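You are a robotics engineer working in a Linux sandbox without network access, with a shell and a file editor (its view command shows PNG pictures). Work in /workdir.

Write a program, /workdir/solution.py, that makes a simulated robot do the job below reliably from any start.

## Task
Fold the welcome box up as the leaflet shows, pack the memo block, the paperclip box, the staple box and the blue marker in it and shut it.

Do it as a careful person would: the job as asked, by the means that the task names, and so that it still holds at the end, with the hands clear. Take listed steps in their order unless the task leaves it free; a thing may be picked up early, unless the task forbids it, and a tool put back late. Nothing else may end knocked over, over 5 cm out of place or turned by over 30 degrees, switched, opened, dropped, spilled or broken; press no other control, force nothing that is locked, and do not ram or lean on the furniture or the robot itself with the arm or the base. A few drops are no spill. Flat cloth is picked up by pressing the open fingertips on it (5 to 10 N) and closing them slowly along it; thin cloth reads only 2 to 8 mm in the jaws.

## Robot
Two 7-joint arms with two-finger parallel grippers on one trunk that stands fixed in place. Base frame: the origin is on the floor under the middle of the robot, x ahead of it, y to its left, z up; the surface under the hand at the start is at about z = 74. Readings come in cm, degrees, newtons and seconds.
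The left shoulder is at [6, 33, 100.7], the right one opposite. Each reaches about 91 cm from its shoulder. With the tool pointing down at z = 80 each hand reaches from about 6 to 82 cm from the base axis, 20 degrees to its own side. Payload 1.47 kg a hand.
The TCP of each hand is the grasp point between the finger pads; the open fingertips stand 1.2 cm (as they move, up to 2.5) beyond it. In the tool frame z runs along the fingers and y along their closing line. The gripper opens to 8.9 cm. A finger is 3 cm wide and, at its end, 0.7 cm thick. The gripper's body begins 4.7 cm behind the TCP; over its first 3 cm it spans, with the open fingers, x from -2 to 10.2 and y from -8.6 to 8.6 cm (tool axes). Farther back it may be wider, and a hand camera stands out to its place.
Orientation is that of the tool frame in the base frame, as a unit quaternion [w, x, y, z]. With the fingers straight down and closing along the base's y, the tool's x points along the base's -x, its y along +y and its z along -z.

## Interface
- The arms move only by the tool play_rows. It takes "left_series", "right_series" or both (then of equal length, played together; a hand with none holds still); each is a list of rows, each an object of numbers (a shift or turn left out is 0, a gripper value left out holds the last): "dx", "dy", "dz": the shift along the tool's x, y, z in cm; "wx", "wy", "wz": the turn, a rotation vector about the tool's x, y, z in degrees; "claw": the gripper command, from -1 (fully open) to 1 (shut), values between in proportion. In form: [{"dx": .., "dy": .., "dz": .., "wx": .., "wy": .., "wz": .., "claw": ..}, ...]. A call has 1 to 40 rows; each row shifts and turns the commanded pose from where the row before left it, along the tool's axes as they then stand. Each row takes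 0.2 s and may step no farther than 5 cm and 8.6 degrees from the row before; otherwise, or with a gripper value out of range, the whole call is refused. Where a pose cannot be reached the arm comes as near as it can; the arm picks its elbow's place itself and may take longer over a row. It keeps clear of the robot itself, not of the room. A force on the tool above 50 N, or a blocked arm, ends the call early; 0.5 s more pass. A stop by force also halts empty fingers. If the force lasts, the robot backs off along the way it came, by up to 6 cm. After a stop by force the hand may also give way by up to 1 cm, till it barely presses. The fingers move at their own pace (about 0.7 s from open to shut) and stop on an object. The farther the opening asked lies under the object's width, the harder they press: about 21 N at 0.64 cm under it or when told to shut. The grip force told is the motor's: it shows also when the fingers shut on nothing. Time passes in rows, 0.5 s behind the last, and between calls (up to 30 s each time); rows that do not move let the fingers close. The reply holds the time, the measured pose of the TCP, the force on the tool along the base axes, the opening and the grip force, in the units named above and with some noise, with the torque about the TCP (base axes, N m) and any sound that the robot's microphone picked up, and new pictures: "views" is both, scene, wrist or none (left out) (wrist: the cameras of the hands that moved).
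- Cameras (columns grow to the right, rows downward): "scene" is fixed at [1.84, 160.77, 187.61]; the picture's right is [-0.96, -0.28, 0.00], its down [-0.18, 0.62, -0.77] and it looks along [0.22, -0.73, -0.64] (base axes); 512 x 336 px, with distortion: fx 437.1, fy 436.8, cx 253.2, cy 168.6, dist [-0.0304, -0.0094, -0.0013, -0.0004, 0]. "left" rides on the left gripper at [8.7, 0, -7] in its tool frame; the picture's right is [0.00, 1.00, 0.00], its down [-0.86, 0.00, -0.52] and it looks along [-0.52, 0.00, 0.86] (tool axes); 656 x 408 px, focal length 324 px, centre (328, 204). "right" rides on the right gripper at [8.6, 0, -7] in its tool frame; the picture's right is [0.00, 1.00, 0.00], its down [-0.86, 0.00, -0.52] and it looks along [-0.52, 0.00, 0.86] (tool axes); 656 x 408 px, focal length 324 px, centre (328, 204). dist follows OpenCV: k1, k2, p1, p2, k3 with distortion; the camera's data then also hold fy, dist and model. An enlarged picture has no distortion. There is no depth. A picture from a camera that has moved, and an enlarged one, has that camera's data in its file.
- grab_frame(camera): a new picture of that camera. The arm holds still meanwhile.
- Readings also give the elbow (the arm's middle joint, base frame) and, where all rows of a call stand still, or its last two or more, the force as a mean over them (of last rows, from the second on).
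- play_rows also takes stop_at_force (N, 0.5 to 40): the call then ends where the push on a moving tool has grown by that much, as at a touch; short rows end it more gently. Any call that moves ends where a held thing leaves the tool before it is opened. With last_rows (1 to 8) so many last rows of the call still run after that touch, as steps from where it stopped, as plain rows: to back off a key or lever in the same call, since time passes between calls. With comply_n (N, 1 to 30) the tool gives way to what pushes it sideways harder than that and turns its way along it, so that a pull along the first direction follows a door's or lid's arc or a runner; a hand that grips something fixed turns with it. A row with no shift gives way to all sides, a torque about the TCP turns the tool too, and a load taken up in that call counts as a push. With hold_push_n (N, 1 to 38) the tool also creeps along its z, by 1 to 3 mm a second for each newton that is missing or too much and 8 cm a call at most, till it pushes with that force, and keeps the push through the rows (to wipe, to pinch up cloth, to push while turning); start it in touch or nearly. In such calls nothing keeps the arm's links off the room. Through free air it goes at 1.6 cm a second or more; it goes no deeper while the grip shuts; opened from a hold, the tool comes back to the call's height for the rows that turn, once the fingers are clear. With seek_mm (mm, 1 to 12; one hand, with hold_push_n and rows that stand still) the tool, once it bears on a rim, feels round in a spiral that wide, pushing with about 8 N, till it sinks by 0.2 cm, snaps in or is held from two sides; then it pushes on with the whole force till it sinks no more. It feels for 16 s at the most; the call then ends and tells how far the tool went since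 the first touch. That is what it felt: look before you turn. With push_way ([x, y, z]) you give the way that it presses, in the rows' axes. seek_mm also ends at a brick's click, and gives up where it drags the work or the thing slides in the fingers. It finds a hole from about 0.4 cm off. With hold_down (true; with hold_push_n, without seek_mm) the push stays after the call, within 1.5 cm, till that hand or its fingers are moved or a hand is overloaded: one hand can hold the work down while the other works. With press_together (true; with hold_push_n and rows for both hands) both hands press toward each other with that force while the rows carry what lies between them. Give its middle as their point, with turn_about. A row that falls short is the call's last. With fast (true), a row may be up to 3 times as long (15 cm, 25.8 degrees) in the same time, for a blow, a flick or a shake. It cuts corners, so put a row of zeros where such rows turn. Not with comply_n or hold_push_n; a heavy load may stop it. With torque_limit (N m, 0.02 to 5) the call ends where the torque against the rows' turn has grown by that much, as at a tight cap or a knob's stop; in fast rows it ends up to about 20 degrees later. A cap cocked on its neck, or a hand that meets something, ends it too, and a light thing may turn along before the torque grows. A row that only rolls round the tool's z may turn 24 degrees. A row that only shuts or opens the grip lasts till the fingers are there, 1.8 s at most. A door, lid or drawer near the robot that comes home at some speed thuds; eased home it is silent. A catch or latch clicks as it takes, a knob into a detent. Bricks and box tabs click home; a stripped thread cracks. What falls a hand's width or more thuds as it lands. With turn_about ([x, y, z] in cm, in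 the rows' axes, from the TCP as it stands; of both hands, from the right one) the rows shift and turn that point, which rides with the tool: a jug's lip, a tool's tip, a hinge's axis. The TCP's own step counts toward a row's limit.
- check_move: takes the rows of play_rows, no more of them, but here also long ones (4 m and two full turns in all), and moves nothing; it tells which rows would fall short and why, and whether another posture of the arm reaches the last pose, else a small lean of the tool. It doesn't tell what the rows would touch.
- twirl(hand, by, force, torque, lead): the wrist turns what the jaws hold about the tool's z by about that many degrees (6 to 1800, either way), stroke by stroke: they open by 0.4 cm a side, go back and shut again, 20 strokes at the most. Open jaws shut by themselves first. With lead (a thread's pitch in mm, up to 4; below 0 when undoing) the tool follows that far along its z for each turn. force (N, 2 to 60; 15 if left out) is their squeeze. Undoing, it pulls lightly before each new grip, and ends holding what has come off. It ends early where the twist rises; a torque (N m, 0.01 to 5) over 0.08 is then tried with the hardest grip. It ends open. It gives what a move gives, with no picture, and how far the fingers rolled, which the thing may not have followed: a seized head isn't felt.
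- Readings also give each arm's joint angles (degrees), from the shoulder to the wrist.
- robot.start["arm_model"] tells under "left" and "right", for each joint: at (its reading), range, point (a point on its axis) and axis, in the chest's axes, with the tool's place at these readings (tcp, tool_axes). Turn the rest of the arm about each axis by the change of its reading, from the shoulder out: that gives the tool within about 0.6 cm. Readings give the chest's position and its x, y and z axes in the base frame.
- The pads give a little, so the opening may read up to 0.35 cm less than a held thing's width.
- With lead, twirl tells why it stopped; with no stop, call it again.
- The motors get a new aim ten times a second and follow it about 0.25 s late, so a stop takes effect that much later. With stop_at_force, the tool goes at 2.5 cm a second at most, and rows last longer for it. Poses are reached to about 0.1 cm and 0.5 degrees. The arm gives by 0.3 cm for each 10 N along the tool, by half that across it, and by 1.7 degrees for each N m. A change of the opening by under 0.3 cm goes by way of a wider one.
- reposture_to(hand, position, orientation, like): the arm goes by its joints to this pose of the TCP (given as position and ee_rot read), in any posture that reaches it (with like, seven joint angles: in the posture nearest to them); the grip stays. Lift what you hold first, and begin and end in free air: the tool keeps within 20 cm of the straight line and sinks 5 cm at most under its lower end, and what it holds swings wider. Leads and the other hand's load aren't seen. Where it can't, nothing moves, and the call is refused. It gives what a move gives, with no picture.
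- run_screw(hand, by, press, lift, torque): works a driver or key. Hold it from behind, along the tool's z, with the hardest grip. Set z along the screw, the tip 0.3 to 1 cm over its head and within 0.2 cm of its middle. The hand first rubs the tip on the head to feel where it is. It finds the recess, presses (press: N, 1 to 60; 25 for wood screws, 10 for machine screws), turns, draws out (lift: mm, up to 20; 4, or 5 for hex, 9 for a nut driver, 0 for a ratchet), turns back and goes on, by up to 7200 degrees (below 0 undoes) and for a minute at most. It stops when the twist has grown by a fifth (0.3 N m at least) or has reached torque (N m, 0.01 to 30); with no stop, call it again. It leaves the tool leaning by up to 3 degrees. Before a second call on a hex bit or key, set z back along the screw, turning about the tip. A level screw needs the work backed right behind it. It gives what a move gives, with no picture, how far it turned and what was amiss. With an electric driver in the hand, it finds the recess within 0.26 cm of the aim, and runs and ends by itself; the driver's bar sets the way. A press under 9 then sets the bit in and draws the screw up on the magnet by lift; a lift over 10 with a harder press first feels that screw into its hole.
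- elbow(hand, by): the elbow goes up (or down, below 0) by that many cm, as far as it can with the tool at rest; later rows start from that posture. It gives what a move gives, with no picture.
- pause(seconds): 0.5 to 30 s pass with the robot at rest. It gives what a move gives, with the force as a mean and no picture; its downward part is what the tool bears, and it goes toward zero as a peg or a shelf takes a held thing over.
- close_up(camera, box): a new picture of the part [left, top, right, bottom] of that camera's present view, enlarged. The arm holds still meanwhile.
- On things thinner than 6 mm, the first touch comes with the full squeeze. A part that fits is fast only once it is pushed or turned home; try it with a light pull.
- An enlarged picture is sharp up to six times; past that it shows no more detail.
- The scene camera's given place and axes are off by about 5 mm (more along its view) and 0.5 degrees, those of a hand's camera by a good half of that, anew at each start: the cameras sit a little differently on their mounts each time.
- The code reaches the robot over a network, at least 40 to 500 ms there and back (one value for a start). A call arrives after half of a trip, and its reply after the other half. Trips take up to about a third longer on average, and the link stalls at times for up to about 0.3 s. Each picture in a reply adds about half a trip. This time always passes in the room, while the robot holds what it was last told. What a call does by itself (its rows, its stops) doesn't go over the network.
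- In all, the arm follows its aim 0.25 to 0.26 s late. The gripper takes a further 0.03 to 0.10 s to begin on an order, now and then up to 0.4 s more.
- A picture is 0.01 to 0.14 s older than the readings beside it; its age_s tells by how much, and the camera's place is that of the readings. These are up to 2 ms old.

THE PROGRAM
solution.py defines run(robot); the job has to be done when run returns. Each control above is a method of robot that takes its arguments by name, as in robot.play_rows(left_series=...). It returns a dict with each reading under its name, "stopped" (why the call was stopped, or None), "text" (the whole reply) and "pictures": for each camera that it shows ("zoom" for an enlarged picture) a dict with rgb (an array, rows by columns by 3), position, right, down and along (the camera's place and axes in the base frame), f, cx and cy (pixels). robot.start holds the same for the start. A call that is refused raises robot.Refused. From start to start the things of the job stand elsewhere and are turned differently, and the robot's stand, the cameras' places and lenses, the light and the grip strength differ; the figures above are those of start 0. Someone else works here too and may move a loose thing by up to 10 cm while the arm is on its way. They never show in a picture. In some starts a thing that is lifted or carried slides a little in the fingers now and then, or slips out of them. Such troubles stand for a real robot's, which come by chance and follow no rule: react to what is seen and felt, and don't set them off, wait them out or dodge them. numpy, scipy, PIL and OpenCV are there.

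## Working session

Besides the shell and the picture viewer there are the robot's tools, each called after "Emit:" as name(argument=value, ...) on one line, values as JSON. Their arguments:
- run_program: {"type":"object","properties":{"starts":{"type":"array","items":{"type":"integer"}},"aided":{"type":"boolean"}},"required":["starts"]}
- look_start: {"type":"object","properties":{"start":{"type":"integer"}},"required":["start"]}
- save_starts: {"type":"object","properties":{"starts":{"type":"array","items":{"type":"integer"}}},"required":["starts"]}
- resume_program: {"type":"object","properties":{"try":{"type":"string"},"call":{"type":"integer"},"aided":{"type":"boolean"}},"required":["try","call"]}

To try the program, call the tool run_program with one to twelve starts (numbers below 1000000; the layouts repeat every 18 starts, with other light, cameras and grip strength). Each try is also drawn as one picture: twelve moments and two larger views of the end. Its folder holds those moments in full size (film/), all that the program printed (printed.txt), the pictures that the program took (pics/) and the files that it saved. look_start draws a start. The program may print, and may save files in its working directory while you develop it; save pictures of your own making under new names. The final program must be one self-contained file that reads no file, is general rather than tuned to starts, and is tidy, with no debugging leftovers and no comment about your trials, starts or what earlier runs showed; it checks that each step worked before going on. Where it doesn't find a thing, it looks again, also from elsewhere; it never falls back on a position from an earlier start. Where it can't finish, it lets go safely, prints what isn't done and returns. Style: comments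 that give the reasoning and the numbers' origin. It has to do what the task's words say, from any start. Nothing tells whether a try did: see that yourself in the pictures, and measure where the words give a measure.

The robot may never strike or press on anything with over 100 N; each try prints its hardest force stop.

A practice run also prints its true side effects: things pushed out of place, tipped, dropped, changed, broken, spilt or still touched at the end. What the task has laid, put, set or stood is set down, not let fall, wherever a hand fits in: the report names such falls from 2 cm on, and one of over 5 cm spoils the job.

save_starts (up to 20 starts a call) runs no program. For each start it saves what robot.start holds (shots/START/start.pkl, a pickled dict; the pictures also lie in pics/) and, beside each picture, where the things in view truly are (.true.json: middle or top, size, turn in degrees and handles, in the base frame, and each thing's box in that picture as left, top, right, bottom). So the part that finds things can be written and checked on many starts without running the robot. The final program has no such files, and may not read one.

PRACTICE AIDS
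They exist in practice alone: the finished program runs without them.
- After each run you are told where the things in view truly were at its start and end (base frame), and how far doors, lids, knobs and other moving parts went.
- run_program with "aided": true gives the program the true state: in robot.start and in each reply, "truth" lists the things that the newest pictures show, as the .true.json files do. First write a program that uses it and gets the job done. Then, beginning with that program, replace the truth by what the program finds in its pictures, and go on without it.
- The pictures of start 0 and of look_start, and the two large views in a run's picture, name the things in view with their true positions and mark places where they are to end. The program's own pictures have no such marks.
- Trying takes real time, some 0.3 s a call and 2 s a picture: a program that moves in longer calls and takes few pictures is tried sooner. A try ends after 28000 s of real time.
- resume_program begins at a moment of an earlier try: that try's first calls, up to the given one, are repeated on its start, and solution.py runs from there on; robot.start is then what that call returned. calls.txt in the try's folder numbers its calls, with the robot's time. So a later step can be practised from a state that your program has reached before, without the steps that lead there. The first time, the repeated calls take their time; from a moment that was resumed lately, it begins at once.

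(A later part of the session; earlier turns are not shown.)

```bash
cd /workdir; cat src/job.py
```

```text
RIM = 5.35
ON_RIM = (0, -9.3, 30)
# name: size (across, along, high), place in the box (u, v), long side along u, gripped across
ITEMS = {"memo block": ((5.1, 7.6, 1.8), (0, -1.6), False, True), "paperclip box": ((4.0, 6.0, 2.0), (-5.3, -2.0), False, False),
         "staple box": ((3.6, 6.6, 1.8), (5.1, -1.8), False, False), "blue marker": ((1.8, 12.6, 1.8), (0, 5.2), True, True)}

class Job(Hands):
    def __init__(self, robot):
        super().__init__(robot)
        for c in ('scene','right','left'):
            if 'welcome box' not in robot.truth: robot.grab_frame(camera=c)
        self.box = true_box(robot)
        self.home = Box(self.box.centre, self.box.yaw)
        self.spot = None

    def see(self, arm, tag=''):
        box = self.box
        keep = dict(box.angle)
        self.robot.tag = str(tag); F = {}
        for c in (('scene', 'left', 'right') if arm == 'scene' else (arm.name,)):
            self.robot.grab_frame(camera=c); F.update(self.robot.fresh)
        self.robot.fresh = F; true_box(self.robot, box)
        for n in PANELS:
            if n not in F: box.angle[n] = keep[n]
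        if 'lid' in F and 'back wall' not in F:
            pv = box.local(vec(*F['lid']['pivot'])); box.angle['back wall'] = float(np.degrees(np.arctan2(pv[2] - 0.15, pv[1] - 9.15)))
        P(self.robot.n, tag, angles(self.robot), *[f"{a.name[0]} {box.local(a.pos)} F{np.round(box.axes.T @ a.force, 0)}" for a in (self.left, self.right) if a is arm or arm == 'scene'])

    # ------------------------------------------------------------ getting about

    def tool(self, yaw, lean=0.0, away=0.0):
        """Tool axes: the camera toward the robot (yaw 0), the front (90), the leaflet (180) or the lid (270);
        the wrist leaning toward the front by `lean` and toward the leaflet by `away`."""
        return self.box.axes @ rot_y(away) @ rot_x(lean) @ rot_z(yaw) @ DOWN

    def station(self, arm):
        """A free point on the arm's side of the box, above the standing lid and the leaflet (27 cm)."""
        return arm.handy(self.box.at(0, 4 + 23 * arm.side, 33))

    def begin(self):
        for arm in (self.left, self.right):
            self.shift(arm, max(0, self.station(arm)[2] - arm.p[2]) * UP)
        for arm in (self.left, self.right):
            self.reposture(arm, arm.handy(vec(42, 10 + 28 * arm.side, 110)), wrap(90 * arm.side - arm.bearing(vec(42, 10 + 28 * arm.side, 110))))
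        for arm in (self.left, self.right): self.see(arm, 'survey')
        for arm in (self.right, self.left):
            self.leave(self.other(arm))
            for yaw, u, v, z in ((180 + 90 * arm.side, 0, 15, 24), (180, 2, 5, 22)):
                self.go(arm, (arm.handy(self.box.at(u, v * arm.side, z), 35, 60), self.tool(yaw), OPEN)); self.see(arm, 'calib')

    def go(self, arm, hover, then=()):
        self.travel(arm, self.station(arm), hover, then)

    def leave(self, arm):
        """Draw back along the fingers, then rise to the station."""
        if self.spot and self.spot[0] is arm:
            self.spot = None
        if np.linalg.norm(arm.p - self.station(arm)) > 5:
            self.move(arm, raised(arm.pose, max(0, self.box.centre[2] + 11 - arm.p[2])), arm.upright_at(self.station(arm)))

    def hold_pose(self, arm, u, v, lean=25):
        R = self.tool(180 + 90 * arm.side, -lean * arm.side)
        if abs(v) > HALF_V:
            return pose_for(self.box.at(u, v, RIM), R, 6.5)
        return pose_for(self.box.at(u, v, CARD), R, 6.5, x=1.5)

    def hop(self, arm, pose):
        """Go over the walls to a pose: straight there if the hand hardly turns, else by the station."""
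        lift, hover = max(0, self.box.centre[2] + 11 - arm.p[2]), raised(pose, self.box.centre[2] + 11 - pose[0][2])
        self.shift(arm, lift * UP)
        if np.linalg.norm(turn_between(arm.R, pose[1])) < 45 and lift and self.reachable(arm, [hover, pose]):
            self.move(arm, hover)
        else:
            self.go(arm, hover, [pose])

    def hold(self, arm, spot):
        """Set both fingertips on the base."""
        pose = self.hold_pose(arm, *spot)
        self.hop(arm, pose); self.see(arm, 'hold')
        self.move(arm, raised(pose, 0.5))
        self.press(arm, -10 * UP, 8)
        self.spot = arm, spot

    def brace(self, arm, force, against=(0, 0, 0)):
        """Press down, and take out the sideways strain that this leaves in the arm."""
        self.press(arm, -force * UP, 8, hold_down=True)
        for _ in range(2):
            off = (arm.force - against) * vec(1, 1, 0)
            if np.linalg.norm(off) < 2:
                break
            self.move(arm, *[(arm.p + 0.08 * off, arm.R, arm.opening)] * 3, push=-force * UP, hold_down=True)

    def best_place(self, holder, holds, paths):
        """Where the box should lie for one arm to hold it in a pose while the other follows these paths.

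        It stays on the ground that the flat blank covered: the leaflet stands 1.7 cm or more behind
        that and leans away by 0.7 cm a cm, and the tray lies beyond its front end.
        """
        box, home, arm = self.box, self.home, self.other(holder)
        u, v, turns = np.mgrid[-9:9.1:1.5, -18:12.1:2, -30:31:5].reshape(3, -1)
        spin = Rotation.from_rotvec(np.outer(turns, UP), degrees=True).as_matrix()
        centres = box.centre + np.c_[u, v, 0 * u] @ box.axes.T
        points = np.vstack([box.corners(name) for name in PANELS] + [hull(pose) for path in paths for pose in path])
        pu, pv, pz = home.local(centres[:, None] + (points - box.centre) @ spin.swapaxes(1, 2)).T
        over = np.max([(pu - 15.2 - 0.7 * pz).max(0), (-20.3 - 3 * pz - pv).max(0), (-14.7 - pu[:4]).max(0)], 0)
        cost = 30 * np.maximum(over, 0) + 0.03 * np.hypot(u, v) + 0.015 * abs(turns) + 0.7 * (abs(u) + abs(v) + abs(turns) > 0)
        best = np.argsort(cost)[:600]
        cost, ways = cost[best], (turns[best], centres[best] - spin[best] @ box.centre)
        strain = 0
        for pose in holds:
            more, (_, still) = holder.rehearse([raised(pose, 7), pose], *ways)
            strain = np.maximum(strain, more)
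        for path in paths:
            more, skeletons = arm.rehearse([path[0]] + self.steps(path[0], path[1:], 8, 16), *ways)
            near = np.max([np.maximum(crowding(s[:, :9], still), crowding(s, still[:, :9])) for s in skeletons], 0)
            strain = np.maximum(strain, more + near)
        i = best[np.argmin(cost + strain)]
        P('  place', np.array([u[i], v[i], turns[i], 10 * strain[np.argmin(cost + strain)], 10 * strain[0], 10 * over[i]]))
        return Box(centres[i], box.yaw + turns[i])

    def other(self, arm):
        return self.left if arm is self.right else self.right

    def carry(self, arm, place):
        """Slide the pinched box to a place."""
        box, turn = self.box, rot_z(place.yaw - self.box.yaw)
        self.move(arm, (place.centre + turn @ (arm.p - box.centre), turn @ arm.R, arm.opening), step=1, turn=3)
        box.centre, box.yaw = place.centre, place.yaw

    def steady(self, holder, spot, needs, force, against=(0, 0, 0), later=()):
        """Hold the box down at a spot, first moving it to where the other arm's poses are in easy reach."""
        box, arm = self.box, self.left if holder is self.right else self.right
        pinch = pose_for(box.at(HALF_U * holder.side, 1.5 * holder.side, 2.2), self.tool(180 + 90 * holder.side, -15 * holder.side), 0.3)[:2]
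        place = self.best_place(holder, [(*pinch, 5), *later, self.hold_pose(holder, *spot)], needs) if needs else box
        if np.linalg.norm(place.centre - box.centre) > 0.1 or place.yaw != box.yaw:
            self.leave(arm)
            self.hop(holder, (*pinch, 5)); self.see(holder, 'pinch')
            self.move(holder, (*pinch, 5))
            self.grip(holder, 0)
            self.carry(holder, place)
            self.grip(holder, 5)
            self.spot = None
            P('  meant', box.centre, box.yaw); self.see(holder, 'carried')
        if self.spot != (holder, spot):
            if self.spot and self.spot[0] is arm:
                self.leave(arm)
            self.hold(holder, spot)
        self.brace(holder, force, box.axes @ against)

    # ------------------------------------------------------------ walls

    def edge_pose(self, edge, inward, R0, opening):
        """The fingers side by side at a flat panel's edge, one a little ahead of the other."""
        x = 1.5 * np.sign(inward @ R0[:, 0])
        y = (opening / 2 + 0.3) * np.sign(np.cross(UP, inward) @ R0[:, 1])
        a, b = vec(x, -y, tip_reach(opening)), vec(x, y, tip_reach(opening))
        R = rot_z(5) @ R0
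        return (edge + R0 @ vec(0, -y, 0) - 0.7 * inward - R @ a, R, opening), a, b

    def raise_panel(self, arm, edge, inward, R0, length, opening, force):
        start, a, b = self.edge_pose(edge, inward, R0, opening)
        tip, R = (a + b) / 2, start[1]
        self.move(arm, raised(start, 4), raised(start, 0.4))
        for _ in range(4):
            self.press(arm, -4 * UP, 5)
            if arm.force[2] > 2.5:
                break
        table = arm.pos[2]
        self.move(arm, *[(arm.pos + 0.05 * UP + 0.4 * inward, R, opening)] * 7, push=9 * inward)
        p, path = vec(*arm.p[:2], table + 0.05), []
        roll = np.degrees(0.98 / (opening + 0.6))
        for pivot, axis, angle, rows in ((b, UP, 0, 1), (b, inward, -roll, 6), (a, UP, -11, 6), (b, inward, roll, 3), (b, UP, 6, 3)):
            for _ in range(rows):
                turn = rot(axis, angle / rows)
                p, R = p + R @ pivot - turn @ R @ pivot, turn @ R
                path.append((p, R, opening))
        self.move(arm, *path, push=9 * inward)
        crease = arm.pos + arm.ori @ tip + length * inward
        crease[2] = self.box.centre[2] + CARD / 2

        def pose(angle, lean, reach=None):
            out, normal = -cos(angle) * inward + sin(angle) * UP, -sin(angle) * inward - cos(angle) * UP
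            R = rot(np.cross(inward, UP), lean) @ R0
            p = crease + (reach or length) * out + CARD / 2 * normal
            if not reach:
                p += np.interp(angle, (35, 60), (0.7, 1.2)) * R[:, 2]
            return p - R @ tip, R, opening
        ahead = (arm.p - arm.pos) @ inward * inward
        path = [pose(a, np.interp(length * sin(a), (0.9, 1.9), (0, 16))) for a in np.linspace(np.degrees(0.9 / length), 46, 14)]
        self.move(arm, *[(p + ahead, R, w) for p, R, w in path], push=force * inward)
        return crease, tip, pose

    def side_poses(self, arm, s):
        inward, R0 = self.box.axes @ vec(-s, 0, 0), self.tool(90 - 90 * s)
        edge = self.box.at(s * (HALF_U + WALL), 3.5 * arm.side)
        start = self.edge_pose(edge, inward, R0, 6.0)[0]
        leaning = pose_for(edge + 1.5 * UP - inward, rot(np.cross(inward, UP), 16) @ R0, 6.0)
        return edge, inward, R0, [start, leaning, pose_for(edge + 7 * inward + 2.5 * UP, R0, 6.0)]

    def fold_side(self, name, arm, holder):
        box, s = self.box, PANELS[name][2][0]
        self.steady(holder, (-s, 6 * holder.side), [self.side_poses(arm, s)[3]] if s > 0 else [], 36, (-5 * s, 0, 0))
        poses = self.side_poses(arm, s)[3]
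        self.go(arm, raised(poses[0], 8), poses)
        self.see(arm, name)
        edge, inward, R0, _ = self.side_poses(arm, s)
        crease, tip, pose = self.raise_panel(arm, edge, inward, R0, WALL, 6.0, 9)
        path = [pose(a, 16) for a in (54, 61, 68)] + [pose(a, np.interp(a, (75, 100), (16, 0)), 3.9) for a in range(75, 146, 7)]
        self.move(arm, *path, pose(150, 0, 3.9))
        for _ in range(2):
            off = arm.pos + arm.ori @ tip - crease
            angle = np.degrees(np.arctan2(off[2], -off @ inward)) + 2.2
            self.shift(arm, 1.5 * (pose(147, 0, 3.9)[0] - pose(angle, 0, 3.9)[0]))
        self.rest(14); P('  held', angle, box.axes.T @ arm.force)
        out = crease - 2.0 * inward + 4 * UP - R0 @ tip, R0, 6.0
        self.move(arm, *[pose(a, 0, 3.9) for a in (135, 120, 105, 90)], out, raised(out, 7))
        self.see(arm, 'done')
        if box.angle[name] < 70: raise Failed(name)

    def ear_pose(self, su, sv, ease, u, v, opening):
        """The leading corner of the inner finger's pad, from the ear's crease (outward is positive)."""
        lean = 25 - 23 * ease
        R = self.tool(-90 * sv, -lean * sv, 7 * ease)
        point = self.box.at(su * (HALF_U + 0.2 + u), sv * (EAR_V + v), 2.55 + 1.5 * sin(lean))
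        return pose_for(point, R, opening, x=-1.5, finger=np.sign(-su * self.box.axes[:, 0] @ R[:, 1]))

    def fold_ear(self, name, arm, holder):
        box, wide = self.box, 7.0
        su, sv = np.sign(PANELS[name][1])
        strain = lambda ease: arm.rehearse([self.ear_pose(su, sv, ease, 5.2, 3.5, 0)], np.zeros(1), np.zeros((1, 3)))[0][0]
        ease = min((0, 0.35, 0.7, 1), key=lambda ease: strain(ease) + ease); P('  ease', ease, strain(ease))
        corner = lambda *at: self.ear_pose(su, sv, ease, *at)

        def pose(angle, opening):
            thick = np.interp(angle, (60, 90), (0.9, 0))
            return corner(-4.0 * sin(angle) + 0.15 * cos(angle) + thick, 4.0 * cos(angle) + 0.15 * sin(angle), opening)
        self.go(arm, raised(corner(5.2, 3.5, 0.0), 7), [corner(5.2, 3.5, 0.0), pose(70, wide), pose(140, wide)])
        self.see(arm, name)
        end = 1.75
        self.move(arm, raised(corner(5.2, 3.5, 0.0), 4), corner(5.2, 3.5, 0.0), *[pose(a, np.interp(a, (0, 50), (0, wide))) for a in range(0, 141, 10)])
        self.move(arm, *[corner(0.15 - end, -4.0, end)] * 4, step=0.5)
        self.rest(2)
        self.grip(arm, wide)
        self.move(arm, corner(-0.25 - wide, -4.0, wide), *[corner(1.0 - wide, -4.0, wide)] * 2, step=0.7)
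        self.shift(arm, 7 * UP); self.see(arm, 'ear done')
        if box.angle[name] < 70: raise Failed(name)

    def fold_ears(self, end, arm, holder):
        sv = arm.side
        needs = [[self.ear_pose(su, sv, 0.7 * (su < 0 < sv), *at) for at in ((5.2, 3.5, 0), (-2.5, -3, 7))] for su in (-1, 1)]
        self.steady(holder, (0, -3 * sv, 22), needs + ([self.front_poses(), self.roll_poses()] if sv < 0 else []), 22)
        for side in ("far", "near"):
            self.fold_ear(f"{side} {end} ear", arm, holder)

    def front_poses(self):
        box = self.box
        return [self.edge_pose(box.at(0, -INNER_END), box.axes[:, 1], self.tool(90), 4.5)[0], pose_for(box.at(0, -9, 3), self.tool(90, 16), 4.5)]

    def raise_front(self):
        box, arm = self.box, self.right
        poses = self.front_poses
        self.brace(self.left, 30, 5 * box.axes[:, 1])
        self.go(arm, raised(poses()[0], 8), poses())
        self.see(arm, 'front')
        inward = box.axes[:, 1]
        crease, tip, pose = self.raise_panel(arm, box.at(0, -INNER_END), inward, self.tool(90), 10.5, 4.5, 3.5)
        self.move(arm, *[pose(a, 16) for a in (50, 55, 60, 65, 70)], *[pose(a, 16, 8.5) for a in (76, 82, 88, 94)])
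        self.rest(5)
        self.shift(arm, -10 * inward, step=1.5); self.see(arm, 'front free')
< truncated lines 271-281 >
...ger=np.sign(box.axes[:, 1] @ R[:, 1]))

        def pose(a):
            top, lean = min(a, 90), np.interp(a, (0, 20, 40, 60, 90, 165), (50, 56, 50, 38, 22, 0))
            hinge = vec(-HALF_V + 0.7 * sin(top), 5.2 + 0.7 * cos(top))
            along, normal = vec(sin(a), cos(a)), vec(-cos(a), sin(a))
            v, z = hinge + 3.5 * along + 0.15 * normal
            if a + lean < 90:
                v, z = vec(v, z) + 0.7 * (along - vec(cos(lean), sin(lean)))
            return corner(v, z, lean, 6.5 if a < 70 else (v + 9.3) / cos(lean) + np.interp(a, (90, 135), (0.7, 0)))

        def upright(wall):
            return corner(-HALF_V - 10.5 * cos(wall) - 0.8, 10.5 * sin(wall) - 1.35, np.interp(wall, (50, 85), (15, 40)), 6.5)
        return upright, pose

    def roll_front(self):
        arm, (upright, pose) = self.right, self.rolling()
        self.shift(arm, 6 * UP)
        self.go(arm, raised(upright(30), 9), self.roll_poses())
        self.move(arm, upright(30))
        self.move(arm, *[upright(a) for a in range(35, 86, 5)], pose(0), step=1); self.see(arm, 'upright')
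        self.move(arm, *[pose(a) for a in (10, 20, 30, 40)], step=0.4, turn=3); self.see(arm, 'over')
        self.move(arm, *[pose(a) for a in (50, 60, 75, 90)], step=0.4, turn=3); self.see(arm, 'over')
        self.move(arm, *[pose(a) for a in (105, 120, 135, 150)], step=0.3, turn=2); self.see(arm, 'rolled')

    def latch_front(self):
        box, arm, R = self.box, self.right, self.tool(180)
        low = lambda w, z=0.45: pose_for(box.at(0, -9.3 + w, z), R, w, finger=np.sign(box.axes[:, 1] @ R[:, 1]))
        self.move(arm, low(3.1, 1.2), low(3.1), step=0.3, turn=3)
        self.heard = ""
        self.move(arm, *[low(w) for w in (2.6, 2.2, 1.8, 1.4, 1.0) for _ in range(3)])
        self.grip(arm, 0); self.see(arm, f'latched {arm.width} {"click" in self.heard}')
        if arm.width > 1.4: raise Failed('latch')
        rim = arm.pos * vec(1, 1, 0) + (box.centre[2] + 5.35) * UP
        self.grip(arm, 2.5)
        self.move(arm, pose_for(rim + UP, R, 2.5), *[pose_for(rim + UP, R, 0)] * 4, pose_for(rim + 0.4 * UP, R, 0))
        self.press(arm, -36 * UP, 12); self.see(arm, f'pressed {"click" in self.heard}')
        self.shift(arm, 2.5 * UP)
        self.move(arm, *[pose_for(rim + UP, R, 4)] * 4, pose_for(rim - 4.65 * UP, R, 1)[:2] + (4,))
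        self.grip(arm, 0); self.see(arm, f'pinched {arm.width}')

    # ------------------------------------------------------------ lid

    def posed(self, **angles):
        """A copy of the box with some creases folded otherwise."""
        box = Box(self.box.centre, self.box.yaw)
        box.angle = {**self.box.angle, **{name.replace("_", " "): angle for name, angle in angles.items()}}
        return box

    def flap_pose(self, wall, lid, flap, opening=0.0):
        F, t = self.posed(back_wall=wall, lid=lid, flap=flap).frame("flap")
        R = F @ np.c_[(1, 0, 0), (0, 0, 1), (0, -1, 0)]
        return pose_for(t + F @ vec(0, LID_END + 1.8, CARD / 2), R, 0.3)[:2] + (opening,)

    def raise_back(self):
        box, arm, holder = self.box, self.left, self.right
        self.leave(arm)
        self.carry(holder, self.best_place(holder, [holder.pose, self.hold_pose(holder, 0, 1, 28)], [[backed(self.flap_pose(8, 0, 18), 7), *[self.flap_pose(a, 14, 0) for a in (4, 45, 88)]]]))
        self.see(holder, 'carried')
        level, edge, tilt = holder.pose, box.at(0, -HALF_V - CARD / 2), rot(box.axes[:, 0], 12)
        tilted = lambda pose: (edge + tilt @ (pose[0] - edge), tilt @ pose[1], pose[2])
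        pose = tilted(self.flap_pose(-2, -2, 18, 6.0))
        self.go(arm, raised(backed(pose, 7), 6), [backed(pose, 6), pose, self.flap_pose(45, 14, 0)])
        self.move(holder, tilted(level), turn=2)
        self.move(arm, backed(pose, 6)); self.see(arm, 'tilted')
        self.move(arm, pose, step=2)
        self.grip(arm, 2)
        self.move(holder, level, turn=2)
        self.grip(holder, 4)
        self.move(arm, self.flap_pose(4, 20, 4, 2.0), step=1)
        self.grip(arm, 0)
        if arm.width < 0.1: P('flap width', arm.width)
        self.shift(holder, 9 * UP)
        self.hold(holder, (0, 1, 28))
        self.brace(holder, 30); self.see('scene', 'held')
        for lo, hi in ((4, 32), (32, 60), (60, 88)):
            first = self.flap_pose(lo, 14, 0)
            ahead = (arm.p - first[0]) @ first[1][:, 2]
            self.move(arm, *[backed(self.flap_pose(a, 14, 0), -ahead) for a in np.linspace(lo, hi, 13)], push=-8 * arm.R[:, 2]); self.see('scene', f'pulled {hi} {ahead:.2f}')
        self.rest(8)
        self.lower_back()

    def lower_back(self):
        arm = self.left
        self.move(arm, *[self.flap_pose(w, l, 0) for w, l in zip(np.linspace(86, 54, 10), np.linspace(12, 4, 10))])
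        self.grip(arm, 5)
        self.move(arm, backed(arm.pose, 6)); self.see('scene', 'back up')

    def on_panel(self, box, name, s, slant, point, opening, finger=0):
        """The fingers along a panel, pointing at the lid's hinge and slanting toward its middle."""
        F, t = box.frame(name)
        z, x = vec(-s * sin(slant), -cos(slant), 0), vec(-s * cos(slant), sin(slant), 0)
        R = F @ np.c_[x, np.cross(z, x), z]
        return pose_for(t + F @ point, R, opening, x=1.5, finger=finger * np.sign(R[:, 1] @ F[:, 2]))

    def twist_pose(self, name, fold, opening=0.0):
        s = PANELS[name][2][0]
        return self.on_panel(self.posed(**{name: fold}), name, s, 22, vec(s * (WING_U + 2.2), 28.4, CARD / 2), 0.3)[:2] + (opening,)

    def squeeze_pose(self, name, fold):
        s, r = PANELS[name][2][0], np.interp(fold, (75, 125), (2.7, 3.1))
        inward, depth = -r * cos(fold) - 0.15 * sin(fold), r * sin(fold) - 0.15 * cos(fold)
        opening = depth + np.interp(fold, (100, 135, 163), (2.5, 0.25, -0.05))
        return self.on_panel(self.box, "lid", s, 33, vec(s * (WING_U - inward), 28.3, CARD / 2 + depth), opening, finger=1)

    def fold_wing(self, name):
        box, arm, holder = self.box, self.left, self.right
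        twist, squeeze = lambda *a: self.twist_pose(name, *a), lambda *a: self.squeeze_pose(name, *a)
        poses = lambda: [twist(0, 7.5), twist(60), twist(125), twist(60), squeeze(50), squeeze(163)]
        self.steady(holder, (0, 1, 28), [[backed(twist(0), 9), *poses()]], 30)
        self.go(arm, backed(twist(0, 7.5), 9), poses())
        self.see('scene', name)
        self.move(arm, backed(twist(0, 7.5), 8), twist(0, 7.5), step=2)
        self.grip(arm, 0)
        self.move(arm, *[twist(a) for a in range(0, 126, 5)])
        self.rest(2)
        self.move(arm, *[twist(a) for a in range(125, 69, -5)])
        self.grip(arm, 2.5)
        self.move(arm, backed(twist(70, 2.5), 5), step=1.5); self.see('scene', 'let go')
        self.move(arm, backed(squeeze(50), 5), squeeze(50), step=2)
        self.move(arm, *[squeeze(a) for a in np.linspace(50, 163, 13)[1:]], squeeze(163), step=0.4); keep = dict(box.angle); self.see('scene', f'swept {arm.width}'); box.angle = keep
        self.rest(8)
        self.move(arm, *[squeeze(a) for a in (150, 135, 120, 105, 90, 75)], step=0.5)
        self.move(arm, backed(squeeze(75), 7), step=2); self.see('scene', 'wing done')

    def fold_flap(self):
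        box, arm = self.box, self.left

        def pose(fold, opening=0.0):
            return self.flap_pose(box.angle["back wall"], box.angle["lid"], fold, opening)
        poses = lambda: [pose(0, 7.5), pose(60), pose(128)]
        self.steady(self.right, ON_RIM, [[backed(pose(0), 8), *poses()]], 20, later=[self.place_pose(name) for name in ITEMS])
        self.go(arm, backed(pose(0, 7.5), 8), poses()); self.see(arm, 'flap')
        self.move(arm, pose(0, 7.5), step=2)
        self.grip(arm, 0)
        self.move(arm, *[pose(a) for a in range(0, 129, 4)]); keep = dict(box.angle); self.see('scene', f'twisted {arm.width} {arm.torque}'); box.angle = keep
        self.rest(8)
        self.move(arm, *[pose(a) for a in range(128, 74, -4)])
        self.grip(arm, 4)
        self.move(arm, backed(arm.pose, 6)); self.see('scene', 'flap done')

    def push_pose(self, wall, lid, r=2.3, off=0.0):
        """The shut fingers on the lid's outside, r from its hinge."""
        F, t = self.posed(back_wall=wall, lid=lid).frame("lid")
        slant = np.interp(wall + lid, (40, 62, 118, 180), (25, 40, 60, 105))
        R = self.tool(180, wall + lid - slant - 90)
        return pose_for(t + F @ vec(0, LID_START + r, -off - 0.65 * abs(cos(slant))), R, 0)

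    def tuck_pose(self, lid, fold, wall=87):
        """One fingertip on the lid and one on the flap, either side of their crease."""
        box = self.posed(back_wall=wall, lid=lid, flap=fold)
        (F, t), (G, s) = box.frame("lid"), box.frame("flap")
        upper, lower = t + F @ vec(0, LID_END - 2.6, 0), s + G @ vec(0, LID_END + 2.2, 0)
        x, y = box.axes[:, 0], unit(upper - lower)
        R = np.c_[x, -y, -np.cross(x, y)]
        return pose_for((upper + lower) / 2, R, np.linalg.norm(upper - lower))

    def shut(self):
        box, arm, holder = self.box, self.left, self.right
        self.leave(arm)
        prev = vec(box.angle["back wall"], box.angle["lid"])
        poses = lambda: [backed(self.push_pose(*prev, 15.5, 2), 7), self.push_pose(50, 12), self.push_pose(88, 28), self.push_pose(89, 86)]
        self.steady(holder, ON_RIM, [poses()], 20); self.see('scene', 'clamped')
        first = self.push_pose(*prev, 15.5, 2)
        self.go(arm, raised(backed(first, 7), 12), poses())
        self.move(arm, backed(first, 7), first, step=2); self.see('scene', 'near')
        prev = vec(*prev, 15.5)
        for st in ((47, 17, 15.5), (52, 12, 2.3), (88, 28, 2.3), (89, 42, 2.3), (89, 52, 2.3), (89, 60, 2.3)):
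            self.move(arm, *[self.push_pose(*(prev + (vec(*st) - prev) * k / 6)) for k in range(1, 7)], step=0.4 if prev[2] < 3 else 1, turn=4); self.see('scene', st); prev = vec(*st)
            if np.linalg.norm(arm.force) > 22: raise Failed('jam')
        self.tuck()

    def tuck(self):
        box, arm, holder = self.box, self.left, self.right
        start = self.tuck_pose(57, 70)
        clear = backed(holder.pose, 3)[0] - 5 * box.axes[:, 1] + 3 * UP
        self.move(holder, backed(holder.pose, 3), (clear, self.tool(180, 30), start[2]), (backed(start, 5)[0] - 5 * box.axes[:, 1], self.tool(180, 15), start[2]), backed(start, 4)); self.see('scene', 'R off')
        self.move(holder, start, *[self.tuck_pose(62, f) for f in (80, 90, 100, 110, 118)], step=0.4); self.see('scene', 'tucked')
        for lid in (68, 74, 79, 82.5):
            self.move(arm, self.push_pose(89, lid + 3), step=0.4, turn=3)
            self.move(holder, self.tuck_pose(lid, 118), step=0.4, turn=3); self.see('scene', lid)
            if np.linalg.norm(holder.force) > 15: raise Failed('jam')
        R = self.tool(180, 12)
        on = lambda z: pose_for(box.at(0, -5.6, z), R, 6, finger=np.sign(R[2, 1]))
        self.move(holder, on(7.9), step=0.4, turn=3); self.see('scene', 'turned')
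        self.move(arm, self.push_pose(90, 92), step=0.4, turn=3); self.see('scene', 'L down')
        self.move(holder, on(5.5), step=0.4); self.see('scene', 'down')
        self.shift(arm, 5 * UP, step=1); self.see('scene', 'L off')
        self.shift(holder, 5 * UP, step=1); self.see('scene', 'R off'); self.rest(10); self.see('scene', '10 s')
        self.shift(holder, 6 * UP - 4 * box.axes[:, 1])
        self.leave(arm); self.leave(holder); self.see(arm, 'end'); self.see(holder, 'end')

    # ------------------------------------------------------------ packing

    def upright(self, arm, heading, point):
        """Fingers down and closing along a heading; the camera away from the shoulder, where the roll has room both ways."""
        return max((rot_z(heading + side) @ DOWN for side in (-90, 90)), key=lambda R: R[:, 0] @ rot_z(-45) @ (point - arm.shoulder))

    def place_pose(self, name):
        size, spot, along_u, across = ITEMS[name]
        R = self.upright(self.right, self.box.yaw + (90 if along_u == across else 0), self.box.centre)
        return pose_for(self.box.at(*spot, CARD + 0.35), R, size[0] if across else size[1])[0], R, 0

    def swing(self, arm, pose):
        """Carry to an upright pose, turning the way that keeps the last joint off its end."""
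        roll = lambda p, R: wrap(heading(R) + 180 - arm.bearing(p))
        turn = roll(*pose[:2]) - roll(arm.p, arm.R) + arm.bearing(pose[0]) - arm.bearing(arm.p)
        way, u = pose[0] - arm.p, self.box.axes[:, 0]
        early = min(0, way @ u) * u
        self.move(arm, *[(arm.p + early + s * (way - early), rot_z(s * turn) @ arm.R, pose[2]) for s in (0.3, 0.65)], pose, carrying=True)

    def pack(self, name):
        box, arm = self.box, self.right
        size, spot, along_u, across = ITEMS[name]
        span = size[0] if across else size[1]
        t = self.robot.truth[name]
        R = self.upright(arm, t['yaw'] + (0 if across else 90), vec(*t['centre']))
        depth = 0.35
        grasp = pose_for(vec(*t['centre'][:2], t['centre'][2] - size[2] / 2 + depth), R, span)[0], R, span + 1.3
        self.travel(arm, arm.handy(grasp[0] + 25 * UP), raised(grasp, 8), [grasp]); self.see(arm, name)
        self.move(arm, grasp, step=2)
        self.grip(arm, 0); P('  width', arm.width)
        place = self.place_pose(name)
        self.shift(arm, 7 * UP, carrying=True)
        self.swing(arm, raised(place, 7))
        self.move(arm, raised(place, 0.8), carrying=True)
        self.move(arm, raised(place, -0.3), step=0.15, stop_at_force=3, carrying=True); P('  set', box.local(arm.pos), box.local(place[0]), arm.force)
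        self.grip(arm, span + 0.8)
        self.shift(arm, 10 * UP); self.see(arm, 'packed'); P('  at', box.local(vec(*self.robot.truth[name]['centre'])))


def run(robot):
    robot=Spy(robot); j=Job(robot); L,R=j.left,j.right; box=j.box
    try:
      if STAGE>0:
        j.home=Box(*HOME); j.see('scene','start')
        for n,a in KNOWN.items():
            if n not in robot.fresh: box.angle[n]=a
      if STAGE<=0:
        j.begin()
        j.fold_side('near side',R,L)
        j.fold_side('far side',L,R)
      if STAGE<=1:
        j.fold_ears('back',L,R); j.fold_ears('front',R,L)
      if STAGE<=2: j.raise_front()
      if STAGE<=2.5: j.roll_front()
      if STAGE<=2.7: j.latch_front()
      if STAGE<=3<=LAST:
        j.raise_back()
      if STAGE==3.5: j.lower_back()
      if STAGE in (4,4.5,5): j.spot=(R,(0,1,28))
      if STAGE<=4<=LAST:
        j.fold_wing('far wing')
      if STAGE<=4.5<=LAST: j.fold_wing('near wing')
      if STAGE<=5<=LAST:
        j.fold_flap()
      if STAGE<=6<=LAST:
        j.leave(L); j.leave(R)
        for n in ITEMS: j.pack(n)
      if STAGE<=7<=LAST: j.shut()
      if STAGE==8: j.tuck()
    except Failed as e: P('FAILED',e); print('FAILED',e,robot.n)
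    except Exception:
        import traceback; P(traceback.format_exc()); print('EXC')
    finally: robot.save()
```

```bash
cd /workdir; sed -n 268,284p src/job.py; cat src/blank.py; cat src/dev.py
```

```text
        self.move(arm, *[pose(a, 16) for a in (50, 55, 60, 65, 70)], *[pose(a, 16, 8.5) for a in (76, 82, 88, 94)])
        self.rest(5)
        self.shift(arm, -10 * inward, step=1.5); self.see(arm, 'front free')

    def roll_poses(self):
        upright, pose = self.rolling()
        return [upright(30), pose(0), pose(20), pose(60), pose(150), pose_for(self.box.at(0, -7.8, CARD), self.tool(180), 3)]

    def rolling(self):
        box = self.box

        def corner(v, z, lean, opening):
            R = self.tool(180, lean)
            return pose_for(box.at(0, v, z), R, opening, finger=np.sign(box.axes[:, 1] @ R[:, 1]))

        def pose(a):
            top, lean = min(a, 90), np.interp(a, (0, 20, 40, 60, 90, 165), (50, 56, 50, 38, 22, 0))


# ---------------------------------------------------------------- the blank
# Measured on the flat blank, in cm. The origin is on the table under the middle of the base, u
# points away from the robot and v to its left, where the lid is. Creases lie at half the thickness.

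CARD = 0.3
HALF_U, HALF_V = 9.65, 9.15     # the base, from crease to crease
WALL = 5.05                     # a wall, from its crease to its edge
EAR_V = 8.85                    # the ears' creases
INNER_END, LID_START, LID_END, FLAP_END = 19.75, 14.3, 31.63, 35.9
WING_U = 9.2


def mirrored(half):
    """An outline from its half at u > 0."""
    return half + [(-u, v) for u, v in half[::-1]]


def make_panels():
    """name: (parent, a point of the crease, the way from the crease to the edge, outline)."""
    panels = {
        "base": (None, (0, 0), (0, 0), mirrored([(9.65, -9.15), (9.65, 9.15)])),
        "front wall": ("base", (0, -9.15), (0, -1), mirrored([(9.65, -14.2), (9.65, -9.15)])),
        "wall top": ("front wall", (0, -14.2), (0, -1), mirrored([(9.35, -14.9), (9.35, -14.2)])),
        "inner wall": ("wall top", (0, -14.9), (0, -1), mirrored(
            [(3.65, -19.75), (3.8, -20.05), (6.8, -20.05), (6.95, -19.75), (9.05, -19.75), (9.35, -14.9)])),
        "back wall": ("base", (0, 9.15), (0, 1), mirrored([(9.65, 9.15), (9.65, 14.3)])),
        "lid": ("back wall", (0, 14.3), (0, 1), mirrored([(9.2, 14.3), (9.2, 31.63)])),
        "flap": ("lid", (0, 31.63), (0, 1), mirrored([(9.1, 31.63), (7.5, 35.9)])),
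    }
    for side, s in (("near", -1), ("far", 1)):
        def placed(outline, t=1):
            return [(s * u, t * v) for u, v in outline][::s * t]
        panels[side + " side"] = ("base", (s * 9.65, 0), (s, 0),
                                  placed([(9.65, -8.85), (14.7, -8.85), (14.7, 8.85), (9.65, 8.85)]))
        panels[side + " wing"] = ("lid", (s * 9.2, 23), (s, 0),
                                  placed([(9.2, 14.95), (10.4, 15.4), (11.5, 16.5), (13.45, 19.5), (13.45, 29.2), (9.2, 30.7)]))
        for end, t in (("front", -1), ("back", 1)):
            panels[f"{side} {end} ear"] = (side + " side", (s * 12.2, t * 8.85), (0, t),
                                           placed([(10.0, 8.85), (14.55, 8.85), (14.55, 12.8), (13.55, 14.7), (10.0, 14.7)], t))
    return panels


PANELS = make_panels()


SLOTS = [[(u - 1.85, -8.7), (u - 1.85, -8.2), (u + 1.85, -8.2), (u + 1.85, -8.7)] for u in (-5.3, 5.3)]


def inside(outline, points):
    """Which points lie within an outline (even-odd rule)."""
    (x0, y0), (x1, y1) = np.array(outline).T[..., None], np.roll(outline, 1, 0).T[..., None]
    x, y = points.T[:2]
    return (((y0 > y) != (y1 > y)) & (((x - x0) * (y1 - y0) - (y - y0) * (x1 - x0)) * (y1 - y0) < 0)).sum(0) % 2 == 1


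def borne_by(name):
    """A panel and all that hang on it."""
    return [name] + [n for child in PANELS if PANELS[child][0] == name for n in borne_by(child)]


def trace(name):
    """Points 0.4 cm apart along a panel's cut edges, on both faces, and along its crease; each with its line's direction."""
    parent, hinge, out, outline = PANELS[name]
    cuts, crease = [], []
    for ring in [outline] + SLOTS * (parent is None):
        for a, b in zip(np.array(ring), np.roll(ring, -1, 0)):
            n, way = max(1, round(np.linalg.norm(b - a) / 0.4)), unit(b - a)
            points = a + np.outer((np.arange(n) + 0.5) / n, b - a)
            beyond = points + 0.05 * vec(way[1], -way[0])
            for point, joined in zip(points, np.any([inside(PANELS[other][3], beyond) for other in PANELS if other != name], 0)):
                if ring is not outline or not joined:
                    cuts += [(*point, z, *way, 0) for z in (0, CARD)]
                elif parent and abs((point - hinge) @ out) < 0.01:
                    crease.append((*point, CARD, *way, 0))
    return np.reshape(cuts, (-1, 2, 3)), np.reshape(crease, (-1, 2, 3))


TRACES = {name: trace(name) for name in PANELS}


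class Box:
    """Where the box lies and how far each crease is folded (degrees)."""

    def __init__(self, centre, yaw, angles=()):
        self.centre, self.yaw = np.array(centre, float), yaw
        self.angle = {**dict.fromkeys(PANELS, 0.0), **dict(angles)}

    @property
    def axes(self):
        return rot_z(self.yaw)

    def at(self, u, v, z=0.0):
        return self.centre + self.axes @ vec(u, v, z)

    def local(self, p):
        return (p - self.centre) @ self.axes

    def posed(self, angles=()):
        """A copy with some creases folded otherwise."""
        return Box(self.centre, self.yaw, {**self.angle, **dict(angles)})

    def frames(self):
        """For each panel, the turn and shift that take a point of the flat blank to the base frame."""
        frames = {"base": (self.axes, self.centre)}
        for name, (parent, hinge, out, _) in list(PANELS.items())[1:]:
            R, t = frames[parent]
            point, fold = vec(*hinge, CARD / 2), rot((out[1], -out[0], 0), self.angle[name])
            frames[name] = R @ fold, t + R @ (point - fold @ point)
        return frames

    def frame(self, name):
        return self.frames()[name]

    def corners(self, name):
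        R, t = self.frame(name)
        return t + np.array([(u, v, CARD / 2) for u, v in PANELS[name][3]]) @ R.T

    def edges(self, eye, names=PANELS):
        """The points of these panels' edges that show from `eye`, their directions, and the panel of each."""
        frames, lines, owners = self.frames(), [], []
        for name in names:
            (R, t), (cuts, crease), fold = frames[name], TRACES[name], min(self.angle[name], 120)
            if fold > 45:
                # A well folded crease shows where the inner faces meet, and as a rounded ridge outside.
                along = vec(*PANELS[name][2], 0) * CARD / 2 * np.tan(np.radians(fold / 2))
                cuts = np.vstack([cuts, crease + [along, 0 * UP], crease - [0.7 * along + CARD * UP, 0 * UP]])
            lines.append(cuts @ R.T + [t, 0 * t])
            owners += [name] * len(cuts)
        points, ways = np.vstack(lines).swapaxes(0, 1)
        shown = np.ones(len(points), bool)
        for name, (R, t) in frames.items():
            start, ends = (eye - t) @ R, (points - t) @ R
            for face in (0, CARD):
                share = (face - start[2]) / (ends[:, 2] - start[2] + 1e-9)
                before = (share > 0) & ((1 - share) * np.linalg.norm(ends - start, axis=1) > 0.1)
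                shown &= ~(before & inside(PANELS[name][3], start + share[:, None] * (ends - start)))
        return points[shown], ways[shown], np.array(owners)[shown]

# ---- dev only
import pickle
TN={'left side':'near side','right side':'far side','lid flap':'flap','left lid wing':'near wing','right lid wing':'far wing','left front ear':'near front ear','left back ear':'near back ear','right front ear':'far front ear','right back ear':'far back ear'}
class Spy:
    def __init__(s,robot):
        s._r=robot; s.start=robot.start; s.Refused=robot.Refused; s.log=[]; s.n=0; s.tag=''; s.truth={}; s.fresh={}
        s._see(robot.start)
        if 'arm_model' not in s.start:
            P('no arm model', list(s.start)); s.start=dict(pickle.load(open('/workdir/shots/0/start.pkl','rb')),**s.start)
    def _see(s,r):
        if r.get('pictures'):
            s.fresh={}
            for t in r.get('truth') or []:
                n=t['name'].replace('welcome box ',''); n=TN.get(n,n); s.truth[n]=t; s.fresh[n]=t
    def __getattr__(s,name):
        f=getattr(s._r,name)
        def g(**kw):
            r=f(**kw); s.n+=1; s._see(r)
            s.log.append(dict(n=s.n,name=name,tag=s.tag,kw=kw,r=r))
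            if r.get('stopped') and 'stop_at_force' not in kw: P('   !',s.n,r['stopped'][:150])
            for w in ("click","thud","short") if name!="check_move" else ():
                if w in r['text']: P('   *',s.n,r['text'][max(0,r['text'].index(w)-60):][:160].replace('\n',' '))
            return r
        return g
    def save(s): pickle.dump(s.log,open('log.pkl','wb'))
def angles(spy):
    sh=lambda n:n.split()[0][0]+'wing' if 'wing' in n else ''.join(w[0] for w in n.split()).upper() if ' ' in n else n
    T=spy.fresh
    return ' '.join(f"{sh(n)}={t['now']:.0f}" for n,t in T.items() if 'now' in t and abs(t['now'])>0.5)+''.join(f" box{t['centre']},{t['yaw']},{t['tilt']}" for n,t in T.items() if n=='welcome box')
def true_box(spy,box=None):
    t=spy.truth['welcome box']
    b=box or Box((0,0,74),0)
    b.centre=vec(*t['centre'][:2],74); b.yaw=t['yaw']
    for n,t in spy.truth.items():
        if n in PANELS and 'now' in t: b.angle[n]=t['now']
    return b
_out=open('out.txt','w')
def P(*a): print(*a,file=_out,flush=True)
np.set_printoptions(suppress=True,precision=2,linewidth=200)
```

```bash
cd /workdir; cat src/sight.py src/things.py
```

```text
# ---------------------------------------------------------------- seeing

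BINS = 12   # directions that edges are sorted into


def blurred(image, sigma):
    return cv2.GaussianBlur(image, (0, 0), sigma)


def disc(radius):
    return cv2.getStructuringElement(cv2.MORPH_ELLIPSE, (2 * radius + 1,) * 2)


class View:
    """A hand camera's picture and its edges. `mount` holds the cm and degrees by which that camera sits off its given place."""

    def __init__(self, picture, mount):
        self.rgb, self.mount = picture["rgb"].astype(np.float32), mount
        self.given = np.array(picture["position"]), np.c_[picture["right"], picture["down"], picture["along"]]
        self.f, self.middle = picture["f"], vec(picture["cx"], picture["cy"]) - 0.5
        # Logarithms make an edge count the same in light and shade. The card is hardly brighter
        # than the table but warmer, so red against blue is a second channel.
        light = np.log(self.rgb + 10)
        channels = np.dstack([light.mean(2), 1.5 * blurred(light[..., 0] - light[..., 2], 1)])
        fine, coarse = (self.slopes(blurred(channels, sigma)) for sigma in (1, 3))
        # Shadows are as steep at the coarse scale as at the fine one, and so drop out.
        sharp = np.sqrt(abs(fine)) - 0.9 * np.sqrt(abs(coarse))
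        sharp = np.maximum(0, sharp - 2 * np.median(abs(sharp)))
        self.strength, self.facing = sharp / (sharp + 0.012), fine / (abs(fine) + 1e-12)
        self.clear = np.ones(sharp.shape, bool)
        self.spread = {}

    @staticmethod
    def slopes(channels):
        """The squared gradient as a complex number, whose angle is the same for dark-light and light-dark edges."""
        down, right = np.gradient(channels, axis=(0, 1))
        return ((right + 1j * down) ** 2).sum(2).astype(np.complex64)

    def hide(self, points):
        """Leave out what lies behind the convex body with these corners."""
        pixels, depth = self.project(points)
        if (depth > 1).sum() > 2:
            outline = cv2.convexHull(np.clip(pixels[depth > 1], -3000, 3000).astype(np.int32))
            self.clear = cv2.fillConvexPoly(self.clear.astype(np.uint8), outline, 0) > 0
            self.strength = self.strength * self.clear

    @property
    def eye(self):
        return self.given[0] + self.given[1] @ self.mount[:3]

    @property
    def axes(self):
        return turned(self.given[1], self.mount[3:])

    def project(self, points):
        seen = (points - self.eye) @ self.axes
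        return self.middle + self.f * seen[..., :2] / np.maximum(seen[..., 2:], 0.01), seen[..., 2]

    def lines(self, points, ways):
        """Where pieces of edge lie in the picture, their normals there (complex), and whether they are in clear view."""
        pixels, depth = self.project(points)
        dx, dy = np.moveaxis(self.project(points + 0.01 * ways)[0] - pixels, -1, 0)
        height, width = self.clear.shape
        shown = (depth > 4) & (pixels > 2).all(-1) & (pixels < (width - 3, height - 3)).all(-1)
        pixels = pixels * shown[..., None]
        shown &= self.clear[pixels[..., 1].astype(int), pixels[..., 0].astype(int)]
        return pixels, np.exp(1j * np.arctan2(dx, -dy)), shown

    @staticmethod
    def agreement(facing, normals):
        """1 for an edge with this normal, a half at 16 degrees off."""
        return np.maximum(0, (facing * np.conj(normals) ** 2).real) ** 4

    def match(self, points, ways, slack):
        """How much more edge there is than by chance within `slack` pixels of each piece; 0 for hidden pieces."""
        if slack not in self.spread:
            maps = [blurred(cv2.dilate(np.float32(self.strength * self.agreement(self.facing, np.exp(1j * np.pi * k / BINS))), disc(slack)), slack / 2)
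                    for k in range(BINS)]
            self.spread[slack] = np.array([m - 0.7 * cv2.blur(m, (61, 61)) - 0.1 for m in maps])
        pixels, normals, shown = self.lines(points, ways)
        columns, rows = np.moveaxis(np.rint(pixels).astype(int), -1, 0)
        return shown * self.spread[slack][np.rint(np.angle(normals) * BINS / np.pi).astype(int) % BINS, rows, columns]

    def pull(self, pixels, normals, sigma):
        """How far along its normal the edge near each pixel lies, and how sure that is (0 to 1)."""
        offsets = np.linspace(-2.5, 2.5, 2 * int(3 * sigma) + 7) * sigma
        x, y = (np.float32(p[:, None] + n[:, None] * offsets) for p, n in zip(pixels.T, (normals.real, normals.imag)))
        strength, real, imag = (cv2.remap(np.float32(m), x, y, cv2.INTER_LINEAR) for m in (self.strength, self.facing.real, self.facing.imag))
        weight = strength * self.agreement(real + 1j * imag, normals[:, None]) * np.exp(-0.5 * (offsets / sigma) ** 2)
        return weight ** 2 @ offsets / ((weight ** 2).sum(1) + 1e-9), weight.max(1)

    def sway(self, points, normals):
        """How many pixels each point moves along its normal for a cm along each base axis."""
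        seen, n = (points - self.eye) @ self.axes, np.c_[normals.real, normals.imag]
        return self.f / seen[:, 2:] * np.c_[n, -(n * seen[:, :2]).sum(1) / seen[:, 2]] @ self.axes.T


def search(views, thing, reach, turn, step, names=PANELS):
    """Shift and turn a thing on the table to where its edges meet the pictures' best."""
    shifts = np.mgrid[-reach:reach + 0.01:step, -reach:reach + 0.01:step, :1].reshape(3, -1).T
    # A turn of 3.5 degrees moves the blank's edges by about 1 cm.
    angles = np.linspace(-turn, turn, 2 * int(np.ceil(turn / step / 3.5)) + 1)
    score = np.zeros((len(angles), len(shifts)))
    for view in views:
        points, ways, _ = thing.edges(view.eye, names)
        slack = int(np.clip(0.6 * step * view.f / np.linalg.norm(view.eye - thing.centre), 2, 8))
        for row, R in zip(score, map(rot_z, angles)):
            row += view.match(thing.centre + (points[::3] - thing.centre) @ R.T + shifts[:, None], ways[::3] @ R.T, slack).sum(1)
    # Of two places that fit about alike, the nearer one is taken.
    score -= (0.06 * abs(score.max()) + 1) * (np.sum(shifts ** 2, 1) / reach ** 2 + (angles[:, None] / turn) ** 2)
    i, j = np.unravel_index(score.argmax(), score.shape)
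    thing.centre, thing.yaw = thing.centre + shifts[j], thing.yaw + angles[i]


def search_fold(views, box, name, low, high, names):
    """Set a crease to the angle at which these panels meet the pictures' edges best."""
    def score(angle):
        matches = np.concatenate([view.match(*box.posed({name: angle}).edges(view.eye, names)[:2], 3) for view in views])
        return matches.sum() / np.sqrt(np.count_nonzero(matches) + 30) - abs(angle - box.angle[name]) / 300
    box.angle[name] = max(np.linspace(low, high, 41), key=score)


def refine(views, box, folds, place=(0.5, 1.5), mounts=(), sigmas=(5, 4, 3, 2.5, 2, 2, 1.5, 1.5)):
    """Least squares on the edges' distances, for the box's place, the creases in `folds` and the camera `mounts`.

    `place` and `folds` tell how many cm and degrees each may be off beforehand.
    """
    doubt = np.r_[place[0], place[0], place[1], list(folds.values()), ([0.3] * 6) * len(mounts)]
    moved = np.r_[np.zeros(3 + len(folds)), np.ravel(mounts)]
    for sigma in sigmas:
        H, g, frames = np.diag(doubt ** -2.0), -moved / doubt ** 2, box.frames()
        for view in views:
            points, ways, owners = box.edges(view.eye)
            pixels, normals, shown = view.lines(points, ways)
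            if not shown.any():
                continue
            points, owners = points[shown], owners[shown]
            offset, sure = view.pull(pixels[shown], normals[shown], sigma)
            sway = view.sway(points, normals[shown])

            def about(axis, point):
                return np.radians(np.sum(sway * np.cross(axis, points - point), 1))
            J = [sway[:, 0], sway[:, 1], about(UP, box.centre)]
            for name in folds:
                (R, t), (_, hinge, out, _) = frames[name], PANELS[name]
                J.append(about(R @ vec(out[1], -out[0], 0), t + R @ vec(*hinge, CARD / 2)) * np.isin(owners, borne_by(name)))
            for mount in mounts:
                own = mount is view.mount
                J += [-own * sway @ axis for axis in view.axes.T] + [-own * about(axis, view.eye) for axis in view.axes.T]
            # Neighbouring points err alike, so each counts as if it were 4 pixels off, and the model's 0.1 cm on top.
            J, weight = np.transpose(J), sure / (4 ** 2 + 0.1 * np.sum(sway ** 2, 1))
            H, g = H + J.T @ (weight[:, None] * J), g + J.T @ (weight * offset)
        step = np.linalg.solve(H, g)
        moved += step
        box.centre, box.yaw = box.centre + vec(*step[:2], 0), box.yaw + step[2]
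        for name, change in zip(folds, step[3:]):
            box.angle[name] += change
        for mount, change in zip(mounts, step[3 + len(folds):].reshape(-1, 6)):
            mount += change


def support(views, thing, names=PANELS):
    """Of the edge that should show, how many points there are and what share of them is found."""
    sure = []
    for view in views:
        pixels, normals, shown = view.lines(*thing.edges(view.eye, names)[:2])
        if shown.any():
            sure += list(view.pull(pixels[shown], normals[shown], 2)[1])
    return len(sure), np.mean(np.greater(sure, 0.2)) if sure else 0.0


# ---------------------------------------------------------------- the things to pack

class Item:
    """A thing lying flat, its long side along `yaw`. `patches` are the stretches of its length that bear its hue."""

    def __init__(self, name, size, hue, patches, spot, across):
        self.name, (self.length, self.breadth, self.height), self.hue, self.patches = name, size, hue, patches
        self.spot, self.across = spot, across
        self.span = self.breadth if across else self.length
        self.centre, self.yaw = None, 0.0

    def colour(self, view):
        """How much each pixel looks like this thing, from 0 to 1."""
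        hue, saturation, value = cv2.split(cv2.cvtColor(blurred(view.rgb, 1) / 255, cv2.COLOR_RGB2HSV))
        return np.float32(np.clip((22 - abs(wrap(hue - self.hue))) / 6, 0, 1) * np.clip((saturation - 0.22) / 0.15, 0, 1)
                          * (value > 0.08) * view.clear)

    def pattern(self, yaw, x, y):
        """Weights for the colour around the middle: for it on the thing, against it next to the thing."""
        along, across = x * cos(yaw) + y * sin(yaw), abs(y * cos(yaw) - x * sin(yaw))
        out = np.min([np.maximum(np.maximum(low - along, along - high), across - self.breadth / 2) for low, high in self.patches], 0)
        # White labels cover the middle of the boxes, so the border counts most.
        on, off = (out < 0) * np.where(out > -0.7, 1, 0.2), (out > 0.3) & (out < 1.8)
        return np.float32(on / on.sum() - off / off.sum())

    def find(self, view, near, reach):
        """Look within `reach` of a point on the table; tells whether the thing is there.

        The picture is laid flat at half the thing's height, where its top and sides stand out alike on both ends.
        """
        cell = 0.25
        y, x = np.mgrid[-reach - 8:reach + 8:cell, -reach - 8:reach + 8:cell]
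        pixels = np.float32(view.project(near + np.dstack([x, y, 0 * x + CARD + self.height / 2]))[0])
        flat = cv2.remap(self.colour(view), pixels, None, cv2.INTER_LINEAR)
        yaws, around = np.arange(0, 180 * len(self.patches), 4), np.mgrid[-9:9.1:cell, -9:9.1:cell]
        score = np.array([cv2.filter2D(flat, -1, self.pattern(yaw, around[1], around[0])) for yaw in yaws]) * (np.hypot(x, y) < reach)
        k, i, j = np.unravel_index(score.argmax(), score.shape)
        self.score = score.max()
        if score.max() < 0.4:
            return False
        self.centre, self.yaw = near + vec(x[i, j], y[i, j], 0), yaws[k]
        search([view], self, 0.6, 5, 0.1)
        return True

    def edges(self, eye, names=None):
        """The outline of the top; for the round marker, of the cut through its axis."""
        z = CARD + self.height / len(self.patches)
        lines = [[(t * self.length / 2, s * self.breadth / 2, z), (1, 0, 0)] for s in (-1, 1) for t in np.linspace(-0.95, 0.95, 40)]
        lines += [[(s * self.length / 2, t * self.breadth / 2, z), (0, 1, 0)] for s in (-1, 1) for t in np.linspace(-0.9, 0.9, 25)]
        points, ways = (np.array(lines) @ rot_z(self.yaw).T).swapaxes(0, 1)
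        return self.centre + points, ways, None


def packing_list():
    """Sizes and hues as measured in the pictures, and each thing's place (u, v, turn) in the box.

    The places keep 2 cm from the walls where the wings and the flap come down, and leave room for the fingers.
    """
    return [Item("memo block", (7.6, 5.1, 1.8), 33, [(-3.8, 3.8)], (0, -1.6, 90), True),
            Item("paperclip box", (6.0, 4.0, 2.0), 0, [(-3.0, 3.0)], (-5.3, -2.0, 90), False),
            Item("staple box", (6.6, 3.6, 1.8), 143, [(-3.3, 3.3)], (5.1, -1.8, 90), False),
            Item("blue marker", (12.6, 1.8, 1.8), 218, [(-6.7, -5.8), (2.4, 7.0)], (0, 5.2, 0), True)]
```

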